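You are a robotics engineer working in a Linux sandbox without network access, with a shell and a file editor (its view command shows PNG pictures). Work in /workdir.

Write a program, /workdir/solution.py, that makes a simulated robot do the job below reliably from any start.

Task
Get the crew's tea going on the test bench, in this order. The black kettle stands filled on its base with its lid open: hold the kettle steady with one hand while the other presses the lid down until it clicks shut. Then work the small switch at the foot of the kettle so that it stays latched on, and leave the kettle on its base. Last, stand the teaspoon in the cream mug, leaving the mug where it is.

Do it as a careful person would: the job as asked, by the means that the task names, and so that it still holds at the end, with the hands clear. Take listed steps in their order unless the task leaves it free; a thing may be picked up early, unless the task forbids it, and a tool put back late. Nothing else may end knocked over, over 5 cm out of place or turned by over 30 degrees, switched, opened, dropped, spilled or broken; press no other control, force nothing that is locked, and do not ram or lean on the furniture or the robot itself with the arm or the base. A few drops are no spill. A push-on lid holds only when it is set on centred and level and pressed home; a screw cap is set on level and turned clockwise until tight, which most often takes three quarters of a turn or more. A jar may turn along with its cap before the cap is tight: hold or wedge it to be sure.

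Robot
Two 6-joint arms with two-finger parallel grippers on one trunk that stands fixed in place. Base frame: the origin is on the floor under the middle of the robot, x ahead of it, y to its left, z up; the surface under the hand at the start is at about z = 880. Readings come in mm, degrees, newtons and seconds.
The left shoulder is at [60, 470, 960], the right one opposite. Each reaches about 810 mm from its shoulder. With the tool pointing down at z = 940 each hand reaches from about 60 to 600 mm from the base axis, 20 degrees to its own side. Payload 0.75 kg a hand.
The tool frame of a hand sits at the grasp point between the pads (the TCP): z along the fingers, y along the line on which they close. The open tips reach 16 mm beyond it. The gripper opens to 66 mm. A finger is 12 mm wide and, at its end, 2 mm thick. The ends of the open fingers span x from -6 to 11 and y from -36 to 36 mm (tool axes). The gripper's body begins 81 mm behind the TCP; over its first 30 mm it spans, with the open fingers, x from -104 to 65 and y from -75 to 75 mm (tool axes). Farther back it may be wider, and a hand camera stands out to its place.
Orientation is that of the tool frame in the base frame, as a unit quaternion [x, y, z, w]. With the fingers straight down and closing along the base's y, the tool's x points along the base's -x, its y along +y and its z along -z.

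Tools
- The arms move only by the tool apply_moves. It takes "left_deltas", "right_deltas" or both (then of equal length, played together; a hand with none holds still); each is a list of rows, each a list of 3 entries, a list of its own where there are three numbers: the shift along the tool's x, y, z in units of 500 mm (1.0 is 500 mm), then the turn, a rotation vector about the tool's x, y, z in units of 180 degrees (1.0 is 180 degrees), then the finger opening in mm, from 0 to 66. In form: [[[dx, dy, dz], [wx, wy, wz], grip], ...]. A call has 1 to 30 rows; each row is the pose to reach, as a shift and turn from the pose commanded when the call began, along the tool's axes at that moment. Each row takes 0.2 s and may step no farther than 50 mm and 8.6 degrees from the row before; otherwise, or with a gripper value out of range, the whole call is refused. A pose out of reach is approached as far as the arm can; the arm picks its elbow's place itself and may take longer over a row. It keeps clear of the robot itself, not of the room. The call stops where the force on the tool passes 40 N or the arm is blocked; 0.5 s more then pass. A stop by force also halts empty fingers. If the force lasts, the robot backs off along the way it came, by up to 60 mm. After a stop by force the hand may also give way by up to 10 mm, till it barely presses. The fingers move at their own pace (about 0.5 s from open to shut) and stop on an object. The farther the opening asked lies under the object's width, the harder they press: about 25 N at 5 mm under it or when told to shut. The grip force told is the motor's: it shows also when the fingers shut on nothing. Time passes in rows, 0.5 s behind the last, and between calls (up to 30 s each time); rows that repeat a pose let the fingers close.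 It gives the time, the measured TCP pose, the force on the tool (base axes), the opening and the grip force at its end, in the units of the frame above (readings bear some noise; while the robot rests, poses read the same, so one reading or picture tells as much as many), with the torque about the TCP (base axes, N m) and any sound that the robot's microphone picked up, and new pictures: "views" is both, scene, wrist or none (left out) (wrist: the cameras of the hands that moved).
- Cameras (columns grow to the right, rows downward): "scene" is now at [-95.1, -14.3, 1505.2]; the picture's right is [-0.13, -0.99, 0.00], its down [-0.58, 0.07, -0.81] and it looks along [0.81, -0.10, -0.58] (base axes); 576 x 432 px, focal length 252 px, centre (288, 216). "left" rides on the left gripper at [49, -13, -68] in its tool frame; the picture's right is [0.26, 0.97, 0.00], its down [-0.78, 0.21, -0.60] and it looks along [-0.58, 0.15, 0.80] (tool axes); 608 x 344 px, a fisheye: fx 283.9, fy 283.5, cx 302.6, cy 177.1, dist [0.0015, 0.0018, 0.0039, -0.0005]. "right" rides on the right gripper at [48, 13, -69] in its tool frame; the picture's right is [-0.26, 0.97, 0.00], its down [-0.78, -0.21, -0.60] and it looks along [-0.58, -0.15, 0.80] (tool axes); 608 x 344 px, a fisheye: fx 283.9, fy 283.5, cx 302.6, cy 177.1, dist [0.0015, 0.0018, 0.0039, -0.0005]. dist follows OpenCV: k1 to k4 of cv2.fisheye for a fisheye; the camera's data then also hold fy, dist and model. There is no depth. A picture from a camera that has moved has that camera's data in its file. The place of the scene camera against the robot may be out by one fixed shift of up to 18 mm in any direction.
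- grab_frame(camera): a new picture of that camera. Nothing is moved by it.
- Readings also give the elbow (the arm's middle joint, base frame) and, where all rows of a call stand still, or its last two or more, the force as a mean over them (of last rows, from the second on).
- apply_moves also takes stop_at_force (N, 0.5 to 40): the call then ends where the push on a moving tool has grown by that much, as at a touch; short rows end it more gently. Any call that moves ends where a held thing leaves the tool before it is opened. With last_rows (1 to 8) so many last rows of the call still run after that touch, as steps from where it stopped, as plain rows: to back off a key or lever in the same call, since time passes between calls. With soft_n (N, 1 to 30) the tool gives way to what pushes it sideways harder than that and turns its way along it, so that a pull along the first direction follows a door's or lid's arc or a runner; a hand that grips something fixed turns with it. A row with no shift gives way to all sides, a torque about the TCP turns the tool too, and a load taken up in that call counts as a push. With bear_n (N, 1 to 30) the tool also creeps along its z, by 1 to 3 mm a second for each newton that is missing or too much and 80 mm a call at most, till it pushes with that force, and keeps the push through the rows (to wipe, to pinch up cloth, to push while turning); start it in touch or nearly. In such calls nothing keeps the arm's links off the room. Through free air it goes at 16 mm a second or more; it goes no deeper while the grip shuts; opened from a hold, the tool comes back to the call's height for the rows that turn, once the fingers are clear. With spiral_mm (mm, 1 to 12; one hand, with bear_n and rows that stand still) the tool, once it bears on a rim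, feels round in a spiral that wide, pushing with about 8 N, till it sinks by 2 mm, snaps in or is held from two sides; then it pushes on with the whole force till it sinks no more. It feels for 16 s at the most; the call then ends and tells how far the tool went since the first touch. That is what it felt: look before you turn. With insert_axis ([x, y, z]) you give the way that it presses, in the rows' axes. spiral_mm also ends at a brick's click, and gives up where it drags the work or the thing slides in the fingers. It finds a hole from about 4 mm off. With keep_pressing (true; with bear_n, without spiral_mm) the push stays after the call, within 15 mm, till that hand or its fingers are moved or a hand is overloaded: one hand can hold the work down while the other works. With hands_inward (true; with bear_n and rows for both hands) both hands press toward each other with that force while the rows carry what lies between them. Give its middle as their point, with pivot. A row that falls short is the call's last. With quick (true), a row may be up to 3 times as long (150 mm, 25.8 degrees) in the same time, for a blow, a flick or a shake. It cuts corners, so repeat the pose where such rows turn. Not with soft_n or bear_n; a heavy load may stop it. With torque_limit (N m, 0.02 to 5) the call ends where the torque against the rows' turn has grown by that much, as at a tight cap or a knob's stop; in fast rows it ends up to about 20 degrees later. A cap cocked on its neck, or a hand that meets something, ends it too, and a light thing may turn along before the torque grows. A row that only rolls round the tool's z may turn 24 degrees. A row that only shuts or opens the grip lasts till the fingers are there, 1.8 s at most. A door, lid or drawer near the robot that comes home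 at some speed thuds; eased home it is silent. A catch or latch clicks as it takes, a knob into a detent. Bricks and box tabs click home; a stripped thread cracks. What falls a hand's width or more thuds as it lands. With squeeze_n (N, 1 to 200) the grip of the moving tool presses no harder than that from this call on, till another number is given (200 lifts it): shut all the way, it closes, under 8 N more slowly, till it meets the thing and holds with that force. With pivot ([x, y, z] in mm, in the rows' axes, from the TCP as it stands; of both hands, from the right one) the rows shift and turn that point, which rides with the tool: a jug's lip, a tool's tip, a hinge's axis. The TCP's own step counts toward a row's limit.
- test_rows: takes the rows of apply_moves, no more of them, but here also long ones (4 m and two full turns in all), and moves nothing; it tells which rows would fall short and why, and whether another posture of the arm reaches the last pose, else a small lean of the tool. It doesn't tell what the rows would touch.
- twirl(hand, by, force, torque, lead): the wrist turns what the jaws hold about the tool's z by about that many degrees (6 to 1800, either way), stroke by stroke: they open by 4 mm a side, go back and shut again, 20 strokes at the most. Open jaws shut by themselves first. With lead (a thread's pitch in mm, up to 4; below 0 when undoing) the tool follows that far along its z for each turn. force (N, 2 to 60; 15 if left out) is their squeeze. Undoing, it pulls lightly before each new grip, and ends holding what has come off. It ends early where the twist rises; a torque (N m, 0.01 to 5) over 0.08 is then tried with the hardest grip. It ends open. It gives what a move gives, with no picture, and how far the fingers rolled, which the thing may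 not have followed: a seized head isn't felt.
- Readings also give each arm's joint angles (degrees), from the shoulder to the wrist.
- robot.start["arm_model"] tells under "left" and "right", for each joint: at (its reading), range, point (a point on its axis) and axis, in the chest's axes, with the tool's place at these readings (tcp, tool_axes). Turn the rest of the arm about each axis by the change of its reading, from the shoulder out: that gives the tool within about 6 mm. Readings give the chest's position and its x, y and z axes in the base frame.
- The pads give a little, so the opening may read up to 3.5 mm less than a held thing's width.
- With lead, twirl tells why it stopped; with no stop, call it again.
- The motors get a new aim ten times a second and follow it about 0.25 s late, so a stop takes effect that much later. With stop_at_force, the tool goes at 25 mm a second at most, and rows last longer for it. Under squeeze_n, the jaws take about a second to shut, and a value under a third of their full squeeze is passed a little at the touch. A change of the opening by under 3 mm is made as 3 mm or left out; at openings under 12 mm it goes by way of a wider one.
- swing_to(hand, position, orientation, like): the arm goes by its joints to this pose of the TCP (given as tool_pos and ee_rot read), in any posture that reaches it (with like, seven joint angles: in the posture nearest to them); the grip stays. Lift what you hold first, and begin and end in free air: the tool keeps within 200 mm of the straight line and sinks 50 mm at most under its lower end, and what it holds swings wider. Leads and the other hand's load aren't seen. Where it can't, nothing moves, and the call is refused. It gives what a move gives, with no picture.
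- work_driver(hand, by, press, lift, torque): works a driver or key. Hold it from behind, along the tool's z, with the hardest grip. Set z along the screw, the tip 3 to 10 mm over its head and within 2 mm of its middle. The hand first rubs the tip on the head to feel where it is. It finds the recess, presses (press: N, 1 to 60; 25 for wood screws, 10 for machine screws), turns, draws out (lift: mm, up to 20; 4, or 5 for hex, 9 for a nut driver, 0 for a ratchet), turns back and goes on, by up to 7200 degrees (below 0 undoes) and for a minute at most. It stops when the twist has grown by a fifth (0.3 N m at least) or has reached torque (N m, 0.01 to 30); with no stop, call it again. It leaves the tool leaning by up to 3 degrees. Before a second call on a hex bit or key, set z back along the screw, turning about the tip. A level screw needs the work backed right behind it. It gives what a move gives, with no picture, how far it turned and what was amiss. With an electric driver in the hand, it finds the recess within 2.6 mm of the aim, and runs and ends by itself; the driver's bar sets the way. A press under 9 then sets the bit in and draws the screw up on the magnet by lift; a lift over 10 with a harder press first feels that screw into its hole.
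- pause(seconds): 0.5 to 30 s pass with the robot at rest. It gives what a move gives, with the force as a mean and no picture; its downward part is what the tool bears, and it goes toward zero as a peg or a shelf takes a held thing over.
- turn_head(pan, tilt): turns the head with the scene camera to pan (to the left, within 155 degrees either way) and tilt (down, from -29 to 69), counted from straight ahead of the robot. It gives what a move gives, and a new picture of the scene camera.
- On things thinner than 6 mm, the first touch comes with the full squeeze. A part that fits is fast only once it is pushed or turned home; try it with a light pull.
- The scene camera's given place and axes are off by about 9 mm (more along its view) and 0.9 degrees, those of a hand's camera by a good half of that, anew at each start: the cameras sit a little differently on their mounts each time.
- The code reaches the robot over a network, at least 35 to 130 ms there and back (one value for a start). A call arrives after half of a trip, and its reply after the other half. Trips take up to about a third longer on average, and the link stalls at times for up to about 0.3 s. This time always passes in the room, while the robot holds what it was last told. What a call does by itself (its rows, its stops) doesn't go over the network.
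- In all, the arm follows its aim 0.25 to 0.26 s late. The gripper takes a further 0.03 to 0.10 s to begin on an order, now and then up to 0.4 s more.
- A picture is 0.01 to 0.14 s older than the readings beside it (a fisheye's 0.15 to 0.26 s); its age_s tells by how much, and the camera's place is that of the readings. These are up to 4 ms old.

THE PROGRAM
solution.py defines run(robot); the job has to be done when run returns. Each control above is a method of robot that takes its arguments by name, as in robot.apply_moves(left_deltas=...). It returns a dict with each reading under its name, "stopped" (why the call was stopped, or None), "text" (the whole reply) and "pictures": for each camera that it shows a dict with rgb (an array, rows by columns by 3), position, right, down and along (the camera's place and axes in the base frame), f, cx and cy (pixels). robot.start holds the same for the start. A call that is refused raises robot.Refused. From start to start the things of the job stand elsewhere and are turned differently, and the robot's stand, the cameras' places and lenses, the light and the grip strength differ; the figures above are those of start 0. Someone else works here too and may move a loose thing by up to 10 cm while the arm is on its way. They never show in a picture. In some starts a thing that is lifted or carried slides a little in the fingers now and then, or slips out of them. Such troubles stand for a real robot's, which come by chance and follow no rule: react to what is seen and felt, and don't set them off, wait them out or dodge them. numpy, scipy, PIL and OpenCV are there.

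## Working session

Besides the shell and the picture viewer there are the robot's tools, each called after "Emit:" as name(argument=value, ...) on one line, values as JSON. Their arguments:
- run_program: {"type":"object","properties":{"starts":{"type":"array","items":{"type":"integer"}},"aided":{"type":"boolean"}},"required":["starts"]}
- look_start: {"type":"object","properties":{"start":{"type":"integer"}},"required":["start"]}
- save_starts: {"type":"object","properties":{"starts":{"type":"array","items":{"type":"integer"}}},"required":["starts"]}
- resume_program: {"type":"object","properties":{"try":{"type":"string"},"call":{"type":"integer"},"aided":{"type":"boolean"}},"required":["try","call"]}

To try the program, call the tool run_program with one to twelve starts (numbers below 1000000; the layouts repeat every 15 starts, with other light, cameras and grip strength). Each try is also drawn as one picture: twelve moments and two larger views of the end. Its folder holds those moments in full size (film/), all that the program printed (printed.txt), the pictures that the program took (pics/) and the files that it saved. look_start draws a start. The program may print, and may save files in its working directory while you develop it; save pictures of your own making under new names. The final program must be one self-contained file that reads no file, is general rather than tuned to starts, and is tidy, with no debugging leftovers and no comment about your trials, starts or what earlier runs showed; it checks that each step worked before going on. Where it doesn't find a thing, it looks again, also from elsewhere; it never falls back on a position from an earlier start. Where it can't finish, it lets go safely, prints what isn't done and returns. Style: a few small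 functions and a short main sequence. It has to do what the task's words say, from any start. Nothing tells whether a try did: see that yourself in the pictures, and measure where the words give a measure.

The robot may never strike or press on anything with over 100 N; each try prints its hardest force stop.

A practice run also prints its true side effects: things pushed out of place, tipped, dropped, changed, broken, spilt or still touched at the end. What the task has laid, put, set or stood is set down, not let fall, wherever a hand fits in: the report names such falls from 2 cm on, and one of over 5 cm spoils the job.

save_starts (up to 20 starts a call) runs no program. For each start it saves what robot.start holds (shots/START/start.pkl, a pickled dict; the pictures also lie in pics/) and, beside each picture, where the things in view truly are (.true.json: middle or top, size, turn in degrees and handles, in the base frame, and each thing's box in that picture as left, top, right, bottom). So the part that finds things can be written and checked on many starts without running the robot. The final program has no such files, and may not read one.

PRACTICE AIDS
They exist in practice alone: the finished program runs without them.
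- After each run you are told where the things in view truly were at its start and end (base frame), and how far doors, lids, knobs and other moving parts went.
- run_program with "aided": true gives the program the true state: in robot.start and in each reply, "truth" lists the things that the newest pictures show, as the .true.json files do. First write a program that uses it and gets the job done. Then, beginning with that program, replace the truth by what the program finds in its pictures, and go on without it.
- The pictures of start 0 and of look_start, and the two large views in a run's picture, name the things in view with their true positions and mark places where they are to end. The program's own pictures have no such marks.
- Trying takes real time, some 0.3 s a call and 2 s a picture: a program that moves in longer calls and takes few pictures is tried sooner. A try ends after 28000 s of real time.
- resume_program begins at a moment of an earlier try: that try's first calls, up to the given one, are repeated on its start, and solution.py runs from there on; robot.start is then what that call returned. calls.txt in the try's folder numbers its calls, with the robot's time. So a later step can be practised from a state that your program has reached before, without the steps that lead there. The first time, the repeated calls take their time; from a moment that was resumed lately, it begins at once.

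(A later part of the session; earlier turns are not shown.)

Emit:
run_program(starts=[1,4,6,9,10,13], aided=true)

```text
start 1: the program ran to its end; ended at 172 s after 89 calls; force stops 0; side effects: none; picture: runs/048_start1/film.png
truly, at the start (base frame, mm): kettle middle [420.0, 69.0, 994.0], turned -90.0 degrees; kettle lid middle [421.0, 47.0, 1152.0], turned to 81.7 degrees (shut 0.0, open 82.0); kettle switch middle [323.0, 45.0, 918.0], turned to 0.0 degrees (shut 0.0, open 14.0); teaspoon middle [293.0, -183.0, 887.0], turned 59.0 degrees; mug middle [441.0, -138.0, 927.0], turned -68.0 degrees; heat gun middle [599.0, 414.0, 908.0], turned -90.0 degrees; chain link middle [614.0, -431.0, 890.0], turned to 0.0 degrees (shut -50.0, open 50.0); lid middle [660.0, -630.0, 1023.0], turned -90.0 degrees; chain link middle [617.0, -415.0, 890.0], turned to -0.0 degrees (shut -50.0, open 50.0); chain offcut middle [622.0, -392.0, 890.0], turned -101.0 degrees; piston middle [560.0, 700.0, 902.0], turned -90.0 degrees; chain link middle [626.0, -369.0, 890.0], turned to -0.0 degrees (shut -50.0, open 50.0); brake fluid bottle middle [660.0, -630.0, 954.0], turned -90.0 degrees; fairing fastener middle [590.0, -264.0, 886.0], turned -62.0 degrees
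truly, at the end (base frame, mm): kettle middle [422.0, 70.0, 994.0], turned -90.0 degrees; kettle lid middle [423.0, 98.0, 1095.0], turned to -0.0 degrees (shut 0.0, open 82.0); kettle switch middle [326.0, 47.0, 909.0], turned to 14.0 degrees (shut 0.0, open 14.0); teaspoon middle [434.0, -102.0, 949.0], turned -98.0 degrees; mug middle [441.0, -138.0, 927.0], turned -68.0 degrees; fairing fastener middle [590.0, -264.0, 886.0], turned -62.0 degrees; chain link middle [626.0, -369.0, 890.0], turned to -0.0 degrees (shut -50.0, open 50.0); chain offcut middle [622.0, -392.0, 890.0], turned -101.0 degrees; fairing fastener middle [650.0, -252.0, 886.0], turned -76.0 degrees; chain link middle [617.0, -415.0, 890.0], turned to -0.0 degrees (shut -50.0, open 50.0); ride height shim middle [545.0, -40.0, 883.0], turned -90.0 degrees; used brake pad middle [621.0, -80.0, 883.0], turned -102.0 degrees; heat gun middle [599.0, 414.0, 908.0], turned -90.0 degrees; fairing fastener middle [710.0, -240.0, 886.0], turned -90.0 degrees; kettle base middle [420.0, 100.0, 891.0], turned -90.0 degrees; brake pad middle [701.0, -70.0, 884.0], turned -85.0 degrees
truly, parts that move: kettle lid turns from 0 (shut) to 82 (open) degrees: 81.7 at the start, -0 to 82 on the way, -0 at the end; kettle switch turns from 0 (shut) to 14 (open) degrees: 0 at the start, 0 to 14 on the way, 14 at the end; chain link turns from -50 (shut) to 50 (open) degrees: 0 at the start, 0 to 0 on the way, 0 at the end; chain link turns from -50 (shut) to 50 (open) degrees: -0 at the start, -0 to -0 on the way, -0 at the end; chain link turns from -50 (shut) to 50 (open) degrees: -0 at the start, -0 to -0 on the way, -0 at the end; chain link turns from -50 (shut) to 50 (open) degrees: -0 at the start, -0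 to -0 on the way, 0 at the end; heat gun trigger slides from 0 (shut) to 4 (open) mm: -0 at the start, -0 to -0 on the way, -0 at the end; gauge power switch turns from 0 (shut) to 90 (open) degrees: 0 at the start, 0 to 0 on the way, 0 at the end
the hand's camera does not show the mug where it should be
The lid is shut, the kettle was switched on and the spoon stands in the mug.

start 4: the program ran to its end; ended at 155 s after 80 calls; force stops 0; side effects: none; picture: runs/048_start4/film.png
truly, at the start (base frame, mm): kettle middle [370.0, 69.0, 994.0], turned -90.0 degrees; kettle lid middle [371.0, 47.0, 1152.0], turned to 81.7 degrees (shut 0.0, open 82.0); kettle switch middle [273.0, 45.0, 918.0], turned to 0.0 degrees (shut 0.0, open 14.0); teaspoon middle [310.0, -215.0, 887.0], turned -70.0 degrees; mug middle [411.0, -138.0, 927.0], turned -95.0 degrees; heat gun trigger middle [528.0, 444.0, 907.0], slid to -0.0 (shut 0.0, open 4.0); heat gun middle [549.0, 414.0, 908.0], turned -90.0 degrees; lid middle [610.0, -630.0, 1023.0], turned -90.0 degrees; chain link middle [564.0, -431.0, 890.0], turned to 0.0 degrees (shut -50.0, open 50.0); chain link middle [567.0, -415.0, 890.0], turned to -0.0 degrees (shut -50.0, open 50.0); chain offcut middle [572.0, -392.0, 890.0], turned -101.0 degrees; chain link middle [576.0, -369.0, 890.0], turned to -0.0 degrees (shut -50.0, open 50.0); piston middle [510.0, 700.0, 902.0], turned -90.0 degrees; brake fluid bottle middle [610.0, -630.0, 954.0], turned -90.0 degrees; tool battery pack middle [580.0, 290.0, 911.0], turned -86.0 degrees; fairing fastener middle [540.0, -264.0, 886.0], turned -62.0 degrees
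truly, at the end (base frame, mm): kettle middle [373.0, 70.0, 994.0], turned -89.0 degrees; kettle lid middle [373.0, 98.0, 1095.0], turned to -0.0 degrees (shut 0.0, open 82.0); kettle switch middle [277.0, 46.0, 909.0], turned to 14.0 degrees (shut 0.0, open 14.0); teaspoon middle [427.0, -100.0, 952.0], turned -94.0 degrees; mug middle [411.0, -138.0, 927.0], turned -95.0 degrees; fairing fastener middle [540.0, -264.0, 886.0], turned -62.0 degrees; fairing fastener middle [600.0, -252.0, 886.0], turned -76.0 degrees; chain link middle [576.0, -369.0, 890.0], turned to -0.0 degrees (shut -50.0, open 50.0); chain offcut middle [572.0, -392.0, 890.0], turned -101.0 degrees; heat gun trigger middle [528.0, 444.0, 907.0], slid to -0.0 (shut 0.0, open 4.0); ride height shim middle [495.0, -40.0, 883.0], turned -90.0 degrees; chain link middle [564.0, -431.0, 890.0], turned to 0.0 degrees (shut -50.0, open 50.0); heat gun middle [549.0, 414.0, 908.0], turned -90.0 degrees; used brake pad middle [571.0, -80.0, 883.0], turned -102.0 degrees; chain link middle [635.0, -369.0, 890.0], turned to 0.0 degrees (shut -50.0, open 50.0); fairing fastener middle [660.0, -240.0, 886.0], turned -90.0 degrees
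truly, parts that move: kettle lid turns from 0 (shut) to 82 (open) degrees: 81.7 at the start, -0 to 82 on the way, -0 at the end; kettle switch turns from 0 (shut) to 14 (open) degrees: 0 at the start, 0 to 14 on the way, 14 at the end; heat gun trigger slides from 0 (shut) to 4 (open) mm: -0 at the start, -0 to -0 on the way, -0 at the end; chain link turns from -50 (shut) to 50 (open) degrees: 0 at the start, 0 to 0 on the way, 0 at the end; chain link turns from -50 (shut) to 50 (open) degrees: -0 at the start, -0 to -0 on the way, -0 at the end; chain link turns from -50 (shut) to 50 (open) degrees: -0 at the start, -0 to -0 on the way, -0 at the end; chain link turns from -50 (shut) to 50 (open) degrees: -0 at the start, -0 to -0 on the way, -0 at the end; chain link turns from -50 (shut) to 50 (open) degrees: 0 at the start, 0 to 0 on the way, 0 at the end
The lid is shut, the kettle was switched on and the spoon stands in the mug.

start 6: the program ran to its end; ended at 177 s after 88 calls; force stops 0; side effects: none; picture: runs/048_start6/film.png
truly, at the start (base frame, mm): kettle middle [420.0, 119.0, 994.0], turned -90.0 degrees; kettle lid middle [421.0, 97.0, 1152.0], turned to 81.7 degrees (shut 0.0, open 82.0); kettle switch middle [323.0, 95.0, 918.0], turned to 0.0 degrees (shut 0.0, open 14.0); teaspoon middle [273.0, -15.0, 887.0], turned 89.0 degrees; mug middle [413.0, -130.0, 927.0], turned 90.0 degrees; heat gun trigger middle [578.0, 494.0, 907.0], slid to -0.0 (shut 0.0, open 4.0); heat gun middle [599.0, 464.0, 908.0], turned -90.0 degrees; lid middle [660.0, -580.0, 1023.0], turned -90.0 degrees; chain link middle [614.0, -381.0, 890.0], turned to 0.0 degrees (shut -50.0, open 50.0); workshop rag middle [550.0, -690.0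, 883.0], its own corners [[470.0, -629.0, 881.0], [470.0, -635.0, 883.0], [473.0, -635.0, 884.0], [477.0, -630.0, 886.0]], 27% lying open; chain link middle [617.0, -365.0, 890.0], turned to -0.0 degrees (shut -50.0, open 50.0); brake fluid bottle middle [660.0, -580.0, 954.0], turned -90.0 degrees; tool battery pack middle [630.0, 340.0, 911.0], turned -86.0 degrees; kettle base middle [420.0, 150.0, 891.0], turned -90.0 degrees; chain offcut middle [622.0, -342.0, 890.0], turned -101.0 degrees
truly, at the end (base frame, mm): kettle middle [420.0, 120.0, 994.0], turned -91.0 degrees; kettle lid middle [421.0, 148.0, 1095.0], turned to -0.0 degrees (shut 0.0, open 82.0); kettle switch middle [324.0, 97.0, 909.0], turned to 14.0 degrees (shut 0.0, open 14.0); teaspoon middle [417.0, -128.0, 950.0], turned -138.0 degrees; mug middle [413.0, -130.0, 927.0], turned 90.0 degrees; fairing fastener middle [590.0, -214.0, 886.0], turned -62.0 degrees; chain link middle [626.0, -319.0, 890.0], turned to -0.0 degrees (shut -50.0, open 50.0); chain offcut middle [622.0, -342.0, 890.0], turned -101.0 degrees; chain link middle [617.0, -365.0, 890.0], turned to -0.0 degrees (shut -50.0, open 50.0); chain link middle [614.0, -381.0, 890.0], turned to 0.0 degrees (shut -50.0, open 50.0); fairing fastener middle [650.0, -202.0, 886.0], turned -76.0 degrees; heat gun middle [599.0, 464.0, 908.0], turned -90.0 degrees; chain link middle [685.0, -319.0, 890.0], turned to 0.0 degrees (shut -50.0, open 50.0); chain offcut middle [689.0, -342.0, 890.0], turned -81.0 degrees; ride height shim middle [545.0, 10.0, 883.0], turned -90.0 degrees; chain link middle [695.0, -381.0, 890.0], turned to -0.0 degrees (shut -50.0, open 50.0)
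truly, parts that move: kettle lid turns from 0 (shut) to 82 (open) degrees: 81.7 at the start, -0 to 81.9 on the way, -0 at the end; kettle switch turns from 0 (shut) to 14 (open) degrees: 0 at the start, 0 to 14 on the way, 14 at the end; heat gun trigger slides from 0 (shut) to 4 (open) mm: -0 at the start, -0 to -0 on the way, -0 at the end; chain link turns from -50 (shut) to 50 (open) degrees: 0 at the start, 0 to 0 on the way, 0 at the end; chain link turns from -50 (shut) to 50 (open) degrees: -0 at the start, -0 to -0 on the way, -0 at the end; chain link turns from -50 (shut) to 50 (open) degrees: -0 at the start, -0 to -0 on the way, 0 at the end; gauge power switch turns from 0 (shut) to 90 (open) degrees: 0 at the start, 0 to 0 on the way, 0 at the end; chain link turns from -50 (shut) to 50 (open) degrees: -0 at the start, -0 to -0 on the way, -0 at the end
the hand's camera does not show the spoon
The lid is shut, the kettle was switched on and the spoon stands in the mug.

start 9: the program ran to its end; ended at 329 s after 199 calls; force stops 0; side effects: none; picture: runs/048_start9/film.png
truly, at the start (base frame, mm): kettle middle [370.0, 119.0, 994.0], turned -90.0 degrees; kettle lid middle [371.0, 97.0, 1152.0], turned to 81.7 degrees (shut 0.0, open 82.0); kettle switch middle [273.0, 95.0, 918.0], turned to 0.0 degrees (shut 0.0, open 14.0); teaspoon middle [244.0, -134.0, 887.0], turned 86.0 degrees; mug middle [387.0, -189.0, 927.0], turned -28.0 degrees; heat gun trigger middle [528.0, 494.0, 907.0], slid to -0.0 (shut 0.0, open 4.0); heat gun middle [549.0, 464.0, 908.0], turned -90.0 degrees; lid middle [610.0, -580.0, 1023.0], turned -90.0 degrees; chain link middle [564.0, -381.0, 890.0], turned to 0.0 degrees (shut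 -50.0, open 50.0); chain link middle [567.0, -365.0, 890.0], turned to -0.0 degrees (shut -50.0, open 50.0); brake fluid bottle middle [610.0, -580.0, 954.0], turned -90.0 degrees; tool battery pack middle [580.0, 340.0, 911.0], turned -86.0 degrees; chain offcut middle [572.0, -342.0, 890.0], turned -101.0 degrees; workshop rag middle [500.0, -690.0, 883.0], its own corners [[420.0, -629.0, 881.0], [420.0, -635.0, 883.0], [423.0, -635.0, 884.0], [427.0, -630.0, 886.0]], 27% lying open; chain link middle [576.0, -319.0, 890.0], turned to -0.0 degrees (shut -50.0, open 50.0); kettle base middle [370.0, 150.0, 891.0], turned -90.0 degrees
truly, at the end (base frame, mm): kettle middle [372.0, 120.0, 994.0], turned -90.0 degrees; kettle lid middle [373.0, 148.0, 1095.0], turned to -0.0 degrees (shut 0.0, open 82.0); kettle switch middle [276.0, 96.0, 909.0], turned to 14.0 degrees (shut 0.0, open 14.0); teaspoon middle [392.0, -141.0, 952.0], turned -102.0 degrees; mug middle [403.0, -174.0, 927.0], turned -32.0 degrees; heat gun trigger middle [528.0, 494.0, 907.0], slid to -0.0 (shut 0.0, open 4.0); fairing fastener middle [540.0, -214.0, 886.0], turned -62.0 degrees; heat gun middle [549.0, 464.0, 908.0], turned -90.0 degrees; chain link middle [576.0, -319.0, 890.0], turned to -0.0 degrees (shut -50.0, open 50.0); chain offcut middle [572.0, -342.0, 890.0], turned -101.0 degrees; chain link middle [564.0, -381.0, 890.0], turned to 0.0 degrees (shut -50.0, open 50.0); fairing fastener middle [600.0, -202.0, 886.0], turned -76.0 degrees; chain link middle [635.0, -319.0, 890.0], turned to 0.0 degrees (shut -50.0, open 50.0); tool battery pack middle [580.0, 340.0, 911.0], turned -86.0 degrees; chain offcut middle [639.0, -342.0, 890.0], turned -81.0 degrees; ride height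 shim middle [495.0, 10.0, 883.0], turned -90.0 degrees
truly, parts that move: kettle lid turns from 0 (shut) to 82 (open) degrees: 81.7 at the start, -0 to 81.9 on the way, -0 at the end; kettle switch turns from 0 (shut) to 14 (open) degrees: 0 at the start, 0 to 14 on the way, 14 at the end; heat gun trigger slides from 0 (shut) to 4 (open) mm: -0 at the start, -0 to -0 on the way, -0 at the end; chain link turns from -50 (shut) to 50 (open) degrees: 0 at the start, 0 to 0 on the way, 0 at the end; chain link turns from -50 (shut) to 50 (open) degrees: -0 at the start, -0 to -0 on the way, -0 at the end; chain link turns from -50 (shut) to 50 (open) degrees: -0 at the start, -0 to -0 on the way, -0 at the end; chain link turns from -50 (shut) to 50 (open) degrees: 0 at the start, 0 to 0 on the way, 0 at the end; chain link turns from -50 (shut) to 50 (open) degrees: -0 at the start, -0 to -0 on the way, -0 at the end
the hand's camera does not show the spoon
the right hand was stopped: stopped in row 6 (right hand): the held thing left the tool; the commanded pose is now the measured one
the right hand was stopped: stopped in row 12 (right hand): the held thing left the tool; the commanded pose is now the measured one
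the right hand was stopped: stopped in row 3 (right hand): the held thing left the tool; the commanded pose is now the measured one
the right hand was stopped: stopped in row 6 (right hand): the held thing left the tool; the commanded pose is now the measured one
the spoon could not be picked up
the spoon is not between the fingers
the spoon is not between the fingers
the spoon is not between the fingers
the spoon is not between the fingers
The lid is shut, the kettle was switched on and the spoon stands in the mug.

start 10: the program ran to its end; ended at 190 s after 100 calls; force stops 0; side effects: none; picture: runs/048_start10/film.png
truly, at the start (base frame, mm): kettle middle [370.0, 69.0, 994.0], turned -90.0 degrees; kettle lid middle [371.0, 47.0, 1152.0], turned to 81.7 degrees (shut 0.0, open 82.0); kettle switch middle [273.0, 45.0, 918.0], turned to 0.0 degrees (shut 0.0, open 14.0); teaspoon middle [309.0, -88.0, 887.0], turned 1.0 degrees; mug middle [391.0, -272.0, 927.0], turned -77.0 degrees; heat gun trigger middle [528.0, 444.0, 907.0], slid to -0.0 (shut 0.0, open 4.0); heat gun middle [549.0, 414.0, 908.0], turned -90.0 degrees; lid middle [610.0, -630.0, 1023.0], turned -90.0 degrees; chain link middle [564.0, -431.0, 890.0], turned to 0.0 degrees (shut -50.0, open 50.0); chain link middle [567.0, -415.0, 890.0], turned to -0.0 degrees (shut -50.0, open 50.0); chain offcut middle [572.0, -392.0, 890.0], turned -101.0 degrees; chain link middle [576.0, -369.0, 890.0], turned to -0.0 degrees (shut -50.0, open 50.0); piston middle [510.0, 700.0, 902.0], turned -90.0 degrees; brake fluid bottle middle [610.0, -630.0, 954.0], turned -90.0 degrees; fairing fastener middle [540.0, -264.0, 886.0], turned -62.0 degrees; tool battery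 pack middle [580.0, 290.0, 911.0], turned -86.0 degrees
truly, at the end (base frame, mm): kettle middle [373.0, 69.0, 994.0], turned -90.0 degrees; kettle lid middle [374.0, 97.0, 1095.0], turned to -0.0 degrees (shut 0.0, open 82.0); kettle switch middle [278.0, 46.0, 909.0], turned to 14.0 degrees (shut 0.0, open 14.0); teaspoon middle [403.0, -240.0, 950.0], turned -100.0 degrees; mug middle [391.0, -272.0, 927.0], turned -77.0 degrees; chain link middle [567.0, -415.0, 890.0], turned to -0.0 degrees (shut -50.0, open 50.0); chain offcut middle [572.0, -392.0, 890.0], turned -101.0 degrees; chain link middle [564.0, -431.0, 890.0], turned to 0.0 degrees (shut -50.0, open 50.0); chain link middle [576.0, -369.0, 890.0], turned to -0.0 degrees (shut -50.0, open 50.0); fairing fastener middle [540.0, -264.0, 886.0], turned -62.0 degrees; heat gun trigger middle [528.0, 444.0, 907.0], slid to -0.0 (shut 0.0, open 4.0); heat gun middle [549.0, 414.0, 908.0], turned -90.0 degrees; fairing fastener middle [600.0, -252.0, 886.0], turned -76.0 degrees; chain link middle [635.0, -369.0, 890.0], turned to 0.0 degrees (shut -50.0, open 50.0); lid middle [610.0, -630.0, 1023.0], turned -90.0 degrees; chain offcut middle [639.0, -392.0, 890.0], turned -81.0 degrees
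truly, parts that move: kettle lid turns from 0 (shut) to 82 (open) degrees: 81.7 at the start, -0 to 82 on the way, -0 at the end; kettle switch turns from 0 (shut) to 14 (open) degrees: 0 at the start, 0 to 14 on the way, 14 at the end; heat gun trigger slides from 0 (shut) to 4 (open) mm: -0 at the start, -0 to -0 on the way, -0 at the end; chain link turns from -50 (shut) to 50 (open) degrees: 0 at the start, 0 to 0 on the way, 0 at the end; chain link turns from -50 (shut) to 50 (open) degrees: -0 at the start, -0 to -0 on the way, -0 at the end; chain link turns from -50 (shut) to 50 (open) degrees: -0 at the start, -0 to -0 on the way, -0 at the end; chain link turns from -50 (shut) to 50 (open) degrees: -0 at the start, -0 to -0 on the way, -0 at the end; chain link turns from -50 (shut) to 50 (open) degrees: 0 at the start, 0 to 0 on the way, 0 at the end
the hand's camera does not show the spoon
the right hand was stopped: stopped in row 6 (right hand): the held thing left the tool; the commanded pose is now the measured one
The lid is shut, the kettle was switched on and the spoon stands in the mug.

start 13: the program ran to its end; ended at 175 s after 94 calls; force stops 0; side effects: none; picture: runs/048_start13/film.png
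truly, at the start (base frame, mm): kettle middle [370.0, 69.0, 994.0], turned -90.0 degrees; kettle lid middle [371.0, 47.0, 1152.0], turned to 81.7 degrees (shut 0.0, open 82.0); kettle switch middle [273.0, 45.0, 918.0], turned to 0.0 degrees (shut 0.0, open 14.0); teaspoon middle [284.0, -153.0, 887.0], turned -73.0 degrees; mug middle [448.0, -145.0, 927.0], turned -92.0 degrees; heat gun trigger middle [528.0, 444.0, 907.0], slid to -0.0 (shut 0.0, open 4.0); heat gun middle [549.0, 414.0, 908.0], turned -90.0 degrees; lid middle [610.0, -630.0, 1023.0], turned -90.0 degrees; chain link middle [564.0, -431.0, 890.0], turned to 0.0 degrees (shut -50.0, open 50.0); chain link middle [567.0, -415.0, 890.0], turned to -0.0 degrees (shut -50.0, open 50.0); chain offcut middle [572.0, -392.0, 890.0], turned -101.0 degrees; chain link middle [576.0, -369.0, 890.0], turned to -0.0 degrees (shut -50.0, open 50.0); piston middle [510.0, 700.0, 902.0], turned -90.0 degrees; brake fluid bottle middle [610.0, -630.0, 954.0], turned -90.0 degrees; tool battery pack middle [580.0, 290.0, 911.0], turned -86.0 degrees; fairing fastener middle [540.0, -264.0, 886.0], turned -62.0 degrees
truly, at the end (base frame, mm): kettle middle [369.0, 70.0, 994.0], turned -88.0 degrees; kettle lid middle [369.0, 98.0, 1095.0], turned to -0.0 degrees (shut 0.0, open 82.0); kettle switch middle [274.0, 44.0, 909.0], turned to 14.0 degrees (shut 0.0, open 14.0); teaspoon middle [446.0, -103.0, 950.0], turned -88.0 degrees; mug middle [447.0, -142.0, 927.0], turned -92.0 degrees; fairing fastener middle [540.0, -264.0, 886.0], turned -62.0 degrees; chain link middle [576.0, -369.0, 890.0], turned to -0.0 degrees (shut -50.0, open 50.0); fairing fastener middle [600.0, -252.0, 886.0], turned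 -76.0 degrees; chain offcut middle [572.0, -392.0, 890.0], turned -101.0 degrees; chain link middle [567.0, -415.0, 890.0], turned to -0.0 degrees (shut -50.0, open 50.0); chain link middle [564.0, -431.0, 890.0], turned to 0.0 degrees (shut -50.0, open 50.0); chain link middle [635.0, -369.0, 890.0], turned to 0.0 degrees (shut -50.0, open 50.0); ride height shim middle [495.0, -40.0, 883.0], turned -90.0 degrees; used brake pad middle [571.0, -80.0, 883.0], turned -102.0 degrees; fairing fastener middle [660.0, -240.0, 886.0], turned -90.0 degrees; heat gun trigger middle [528.0, 444.0, 907.0], slid to -0.0 (shut 0.0, open 4.0)
truly, parts that move: kettle lid turns from 0 (shut) to 82 (open) degrees: 81.7 at the start, -0 to 81.8 on the way, -0 at the end; kettle switch turns from 0 (shut) to 14 (open) degrees: 0 at the start, 0 to 14 on the way, 14 at the end; heat gun trigger slides from 0 (shut) to 4 (open) mm: -0 at the start, -0 to -0 on the way, -0 at the end; chain link turns from -50 (shut) to 50 (open) degrees: 0 at the start, 0 to 0 on the way, 0 at the end; chain link turns from -50 (shut) to 50 (open) degrees: -0 at the start, -0 to -0 on the way, -0 at the end; chain link turns from -50 (shut) to 50 (open) degrees: -0 at the start, -0 to -0 on the way, -0 at the end; chain link turns from -50 (shut) to 50 (open) degrees: -0 at the start, -0 to -0 on the way, -0 at the end; chain link turns from -50 (shut) to 50 (open) degrees: 0 at the start, 0 to 0 on the way, 0 at the end
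the hand's camera does not show the spoon where it should be
The lid is shut, the kettle was switched on and the spoon stands in the mug.
```

```bash
cd /workdir; cp /tmp/final_v8.py solution.py; ls runs/048_start9 | head -80; cat runs/048_start9/notes.txt | cut -c1-220 | tail -120; cat dev/hooks.py
```

```text
calls.txt
film
film.png
fit01.jpg
fit02.jpg
fit03.jpg
fit04.jpg
fit05.jpg
fit06.jpg
fit07.jpg
fit08.jpg
fit09.jpg
fit10.jpg
fit11.jpg
fit12.jpg
fit13.jpg
fit14.jpg
fit15.jpg
fit16.jpg
fit17.jpg
fit18.jpg
fit19.jpg
fit20.jpg
fit21.jpg
fit22.jpg
fit23.jpg
fit24.jpg
fit25.jpg
fit26.jpg
fit27.jpg
fit28.jpg
fit29.jpg
fit30.jpg
fit31.jpg
fit32.jpg
fit33.jpg
fit34.jpg
fit35.jpg
fit36.jpg
fit37.jpg
fit38.jpg
fit39.jpg
log.pkl
notes.txt
pics
printed.txt
solution.py
fit 26 r [ 290.7 -191.8  881.2] [  1.3   0.1 124.5] moved at tcp [-3.1 -0.3  0.2] 0.83
  end 0
   mv r t 230.30 [ 310.4 -222.   910.8] err [ 0.  -1.5 -0.1] 0.40 f [ 3.2 -0.2  6.1] w 38.00 q [  25.    9.  116.   40.   67. -119.]
fit 27 r [ 291.7 -193.   877. ] [ -4.9   1.7 122.9] moved at tcp [-1.4  0.1 -0.4] 0.92
  end 1
   mv r t 231.80 [ 311.1 -219.   907.4] err [1.  2.3 3.5] 1.40 f [ 2.7 -1.9 10.5] w 24.00 q [  25.   10.  117.   41.   65. -121.]
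   mv r t 233.20 [ 312.4 -218.4  906.2] err [2.3 2.9 6.3] 2.10 f [ 4.6  1.1 18.7] w 24.00 q [  25.   10.  117.   42.   65. -122.]
   mv r t 234.10 [ 312.2 -217.7  906. ] err [2.1 3.6 8.1] 2.60 f [ 3.3  0.6 11.2] w 24.00 q [  25.    9.  118.   42.   64. -122.]
width 0.00
AGAIN the spoon is not between the fingers
   mv r t 237.90 [ 355.7 -280.7  989.6] err [ 0.4 -0.3 -4.1] 1.40 f [-1.7  1.2 -8. ] w 38.00 q [  14.    7.  103.   34.   86. -116.]
 10 0 100 683
 10 0 -100 683
 10 -14 -100 895
 10 14 -100 1078
 10 -14 100 895
 20 0 100 626
 20 0 -100 626
 20 -14 -100 823
 20 14 -100 1152
 20 -14 100 823
 0 0 100 725
 0 0 -100 725
 0 -14 -100 967
 0 14 -100 1000
 0 -14 100 967
 30 0 100 575
 30 0 -100 575
 30 -14 -100 798
 30 14 -100 1166
 30 -14 100 798
 37 0 100 585
 37 0 -100 585
 37 -14 -100 811
 37 14 -100 1167
 37 -14 100 811
pinch 30 0
  rough 0.61 [ 313.  -218.4  880. ]
fit 28 r [ 293.7 -190.8  881.6] [  0.9  -0.1 124.5] moved at tcp [1.1 0.6 0.1] 0.83
  end 0
   mv r t 243.40 [ 326.7 -238.9  946.3] err [-1.1  1.5  0.6] 0.20 f [ 2.8 -1.6  6.1] w 66.00 q [  25.    5.  111.   31.   72. -112.]
fit 29 r [ 290.  -189.9  881.6] [  1.9  -0.3 124.5] moved at tcp [-2.3 -0.2  0.1] 0.85
  end 0
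   mv r t 245.20 [ 309.2 -217.9  911. ] err [ 0.7 -1.1 -0.1] 0.40 f [2.5 0.  6.8] w 38.00 q [  29.    8.  116.   34.   64. -112.]
fit 30 r [ 288.6 -189.7  880.8] [  2.4  -2.  125.2] moved at tcp [-0.5 -0.8 -0.7] 0.81
  end 0
   mv r t 246.80 [ 309.1 -216.1  907.1] err [1.7 0.2 3. ] 0.80 f [-4.6 -6.8 10. ] w 24.00 q [  29.    8.  116.   34.   63. -114.]
   mv r t 248.20 [ 310.7 -214.6  905.9] err [3.3 1.7 5.8] 1.70 f [-3.  -7.4 15.6] w 24.00 q [  29.    8.  116.   35.   62. -115.]
   mv r t 249.20 [ 310.7 -214.6  905.9] err [3.3 1.7 7.8] 1.90 f [-4.2 -6.5 11.4] w 24.00 q [  29.    8.  116.   35.   62. -115.]
width 0.00
AGAIN the spoon is not between the fingers
   mv r t 253.90 [ 346.6 -267.2  998.3] err [ 0.3 -0.1 -3.7] 1.00 f [ 0.4  1.  -8.9] w 38.00 q [  20.    4.  103.   29.   84. -110.]
 10 0 100 686
 10 0 -100 686
 10 -14 -100 890
 10 14 -100 1075
 10 -14 100 890
 20 0 100 634
 20 0 -100 634
 20 -14 -100 821
 20 14 -100 1155
 20 -14 100 821
 0 0 100 721
 0 0 -100 721
 0 -14 -100 931
 0 14 -100 995
 0 -14 100 931
 30 0 100 589
 30 0 -100 589
 30 -14 -100 798
 30 14 -100 1179
 30 -14 100 798
 37 0 -100 586
 37 -14 -100 812
 37 14 -100 1188
 37 -14 100 812
pinch 37 0
  rough 0.60 [ 315.6 -219.4  880. ]
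fit 31 r [ 296.3 -191.9  881.3] [  0.6  -0.2 124.2] moved at tcp [-0.2  0.4  0. ] 0.81
  end 0
   mv r t 259.50 [ 331.7 -248.1  940.9] err [-2.8  0.  -0.9] 0.50 f [-0.9 -2.3  3.7] w 66.00 q [  20.    8.  112.   37.   75. -119.]
fit 32 r [ 290.8 -192.8  881.3] [  1.1  -0.2 124.4] moved at tcp [-4.6 -1.4  0.3] 0.83
  end 0
   mv r t 261.40 [ 311.3 -221.8  911.7] err [ 0.8 -0.2  0.8] 0.30 f [ 3.9 -0.2  5.3] w 38.00 q [  25.   10.  116.   40.   67. -120.]
fit 33 r [ 291.8 -192.7  877. ] [ -4.9   1.6 123.1] moved at tcp [-1.2  1.4 -0.5] 0.93
  end 0
   mv r t 263.30 [ 310.7 -221.9  904.2] err [-0.1 -0.1  0.3] 0.50 f [0.5 0.  5.6] w 24.00 q [  25.   10.  117.   40.   66. -120.]
   mv r t 264.50 [ 310.8 -222.1  900.4] err [-0.  -0.3  0.5] 0.50 f [2.6 0.7 6. ] w 24.00 q [  25.   10.  118.   41.   65. -120.]
   mv r t 265.60 [ 311.1 -222.1  898. ] err [ 0.3 -0.3  2.1] 0.70 f [-3.7 -3.9 10.1] w 24.40 q [  25.   10.  118.   42.   64. -121.]
   mv r t 266.80 [ 311.3 -221.9  898. ] err [ 0.5 -0.1  6.1] 0.60 f [ -8.  -10.2  19.7] w 24.80 q [  25.   10.  118.   42.   64. -121.]
   mv r t 267.80 [ 311.3 -222.   898.1] err [ 0.5 -0.2  0.2] 0.60 f [-4.  -7.4 11.6] w 24.80 q [  25.   10.  118.   42.   64. -121.]
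   mv r t 271.90 [ 311.4 -222.  1035. ] err [ 1.  -0.5 -3.2] 0.50 f [ 0.8  1.  -8.4] w 6.80 q [  25.   -0.  103.   37.   85. -105.]
standing plans [(29, 75), (30, 90), (31, 30), (34, 105)]
fit 34 r [ 388.9 -157.7  883.5] [2.2 0.7 0.1] moved at tcp [-4.7  4.8  2.2] 0.93
   mv l t 287.90 [ 202.2  157.4 1056.9] err [ 2.2  1.9 -3.1] 0.40 f [-0.7 14.4 -5. ] w 65.60 q [ 86.  -1. 100. -37.  91.   6.]
fit 35 l [369.3 165.3 871. ] [-0.8  2.2  2.5] moved at tcp [ 1.2  5.2 -2.5] 0.89
   mv l t 290.90 [236.7 105.2 976.4] err [-0.8 -0.8  2.4] 0.40 f [-1.2 -2.7  6.2] w 65.60 q [ 80.   3. 110. -40.  61.   1.]
fit 36 l [373.4 164.8 866.9] [-1.2  1.5  3. ] moved at tcp [ 3.5 -1.2 -5.3] 0.94
lamp 0.02
   mv l t 294.90 [267.1  98.9 948. ] err [-0.3 -1.6  1.3] 0.80 f [-0.3 -2.3  7.7] w 0.00 q [ 76.   8. 111. -43.  54.   4.]
   mv l t 296.70 [268.8 100.7 932.9] err [1.4 0.2 0.2] 0.20 f [-3.   0.6  4.7] w 0.00 q [ 75.   9. 112. -44.  52.   4.]
   mv l t 297.90 [268.2 100.8 930.3] err [0.8 0.3 1.6] 0.30 f [ 1.6 -3.1  8. ] w 0.00 q [ 76.   9. 112. -45.  52.   6.]
  !! left 299.10 click None
   mv l t 299.10 [265.8 100.8 923.7] err [-1.6  0.3 -1. ] 0.40 f [-0.5  1.5  5.3] w 0.00 q [ 76.  10. 113. -45.  52.   6.]
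   mv l t 300.60 [240.6 104.7 965.7] err [-0.4 -0.  -3.1] 0.30 f [ 1.1 -0.3 -9.8] w 0.00 q [ 80.   4. 111. -41.  59.   3.]
lamp 0.61
   mv l t 303.90 [ 181.5  114.  1045.8] err [-0.5  0.7 -1.6] 0.30 f [  1.5  -0.5 -10.1] w 65.60 q [ 89.  -3. 104. -37.  75.   1.]
   mv l t 305.60 [ 180.6  114.6 1153.8] err [-0.9  0.6  3.8] 0.50 f [  0.5  14.2 -12.4] w 65.60 q [ 89.  -4.  84. -36.  92. -11.]
standing plans [(0, 75), (10, 60), (10, 90), (20, 105)]
fit 37 r [ 388.  -157.5  890. ] [ 2.9 -0.7  0.2] moved at tcp [-11.5   2.2   6.5] 0.96
   mv r t 315.50 [ 327.9 -211.1 1131.8] err [ 0.5  0.3 -1.7] 0.30 f [-0.4 -2.  -9.3] w 6.80 q [ 34. -12.  95.  20.  75. 137.]
fit 38 r [ 388.  -157.5  891.1] [ 2.6 -1.   0.2] moved at tcp [-3.3 -6.2 -2.4] 0.94
load 0.46 16
   mv r t 317.40 [ 386.2 -162.2 1126.4] err [-0.1 -0.5  1.9] 0.20 f [-9.8 -6.4 -5.6] w 6.80 q [ 32.  -3.  90.  30.  64. 130.]
below 88 0.52
   mv r t 321.50 [ 386.3 -161.   999.8] err [0.  0.7 0.3] 0.20 f [1.7 0.4 6.7] w 6.80 q [ 32.   1. 110.  40.  44. 113.]
   mv r t 326.10 [ 372.9 -208.7 1107.2] err [-0.6  0.3  1.2] 0.60 f [ 1.1  1.7 -7.9] w 29.60 q [ 26.  -9. 101.  34.  63. 122.]
fit 39 r [ 387.5 -158.5  889.3] [ 2.7 -0.2  0.2] moved at tcp [ 0.5 -6.9 -4.3] 0.95
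shows 0.39
   mv r t 328.90 [ 358.6 -260.4 1169.4] err [-1.2 -0.3  1.5] 0.30 f [ 0.6  2.7 -7.7] w 65.60 q [ 17. -15.  95.  35.  77. 121.]


import pickle, traceback
np.set_printoptions(precision=1, suppress=True, linewidth=200)
LOG, NOTES, FITS = [], [], [0]
VERBOSE = False
LASTARM = [None]
def note(*a, loud=True):
    s = " ".join(f"{x:.2f}" if isinstance(x, float) else str(x) for x in a)
    NOTES.append(s)
    if loud and VERBOSE: print(s)
def logreply(arm, r):
    LOG.append({k: v for k, v in r.items() if k not in ("pictures", "text", "arm_model")})
    arm.last = r; LASTARM[0] = arm
    if r.get("heard") or r.get("stopped"): note("  !!", arm.side, r.get("clock"), r.get("heard"), r.get("stopped"))
def notemove(arm, pose):
    note("   mv", arm.side[0], "t", arm.last.get("clock"), arm.pose[:3, 3], "err", (arm.pose - pose)[:3, 3], round(gap(arm.pose, pose)[1], 1), "f", np.array(arm.last[arm.side + "_contact_force"]), "w", arm.width, "q", arm.joints.round(0), loud=False)
def draw(view, shape, pose, im=None, col=(0, 255, 0)):
    if im is None: im = ((view.lens["rgb"][:, :, ::-1] / 255.) ** .65 * 255).astype("uint8")
    u, v = view.pixels(outline(view, shape, pose)[0] - view.eye)
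    for a, b in zip(u, v):
        if np.isfinite(a): cv2.circle(im, (int(a + .5), int(b + .5)), 1, col, -1)
    return im
def notefit(arm, view, shape, guess, pose, match):
    FITS[0] += 1
    tilt = np.degrees(Rot.from_matrix(pose[:3, :3]).as_rotvec())
    note("fit", FITS[0], arm.side[0], pose[:3, 3], tilt, "moved at tcp", apply(pose @ np.linalg.inv(guess), view.pivot) - view.pivot, round(match, 2))
    cv2.imwrite(f"fit{FITS[0]:02d}.jpg", draw(view, shape, pose))
    LOG.append(dict(fit=FITS[0], lens=view.lens, camera=arm.camera, tool=arm.pose, width=arm.width, guess=guess, pose=pose))
def peek(arm, tag, cams=None):
    if not PEEK: return
    for cam in cams or [arm.side]:
        r = arm.robot.grab_frame(camera=cam)
        cv2.imwrite(f"peek{len(NOTES):03d}_{cam}.jpg", ((r["pictures"][cam]["rgb"][:, :, ::-1] / 255.) ** .65 * 255).astype("uint8"))
    LOG.append(dict(peek=tag, lens=r["pictures"][cam], camera=arm.camera, tool=arm.pose, width=arm.width, load=arm.load, truth=r.get("truth")))
    note("peek", len(NOTES), tag, "w", arm.width, " ".join(f"{t['name'][-5:]}:{t['now']}" if "now" in t else f"{t['name'][-5:]}:{np.array(t['centre'],int)}/{t.get('yaw')}/{t.get('tilt')}" for t in r.get("truth", []) if t["name"] in ("kettle", "kettle lid", "kettle switch", "teaspoon", "mug")))
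PEEK = False
_send = Arm.send
_run = run
def run(robot):
    try: _run(robot)
    except Exception: note(traceback.format_exc()); print(traceback.format_exc()[-600:])
    open("notes.txt", "w").write("\n".join(NOTES) + "\n"); pickle.dump(LOG, open("log.pkl", "wb"))
```

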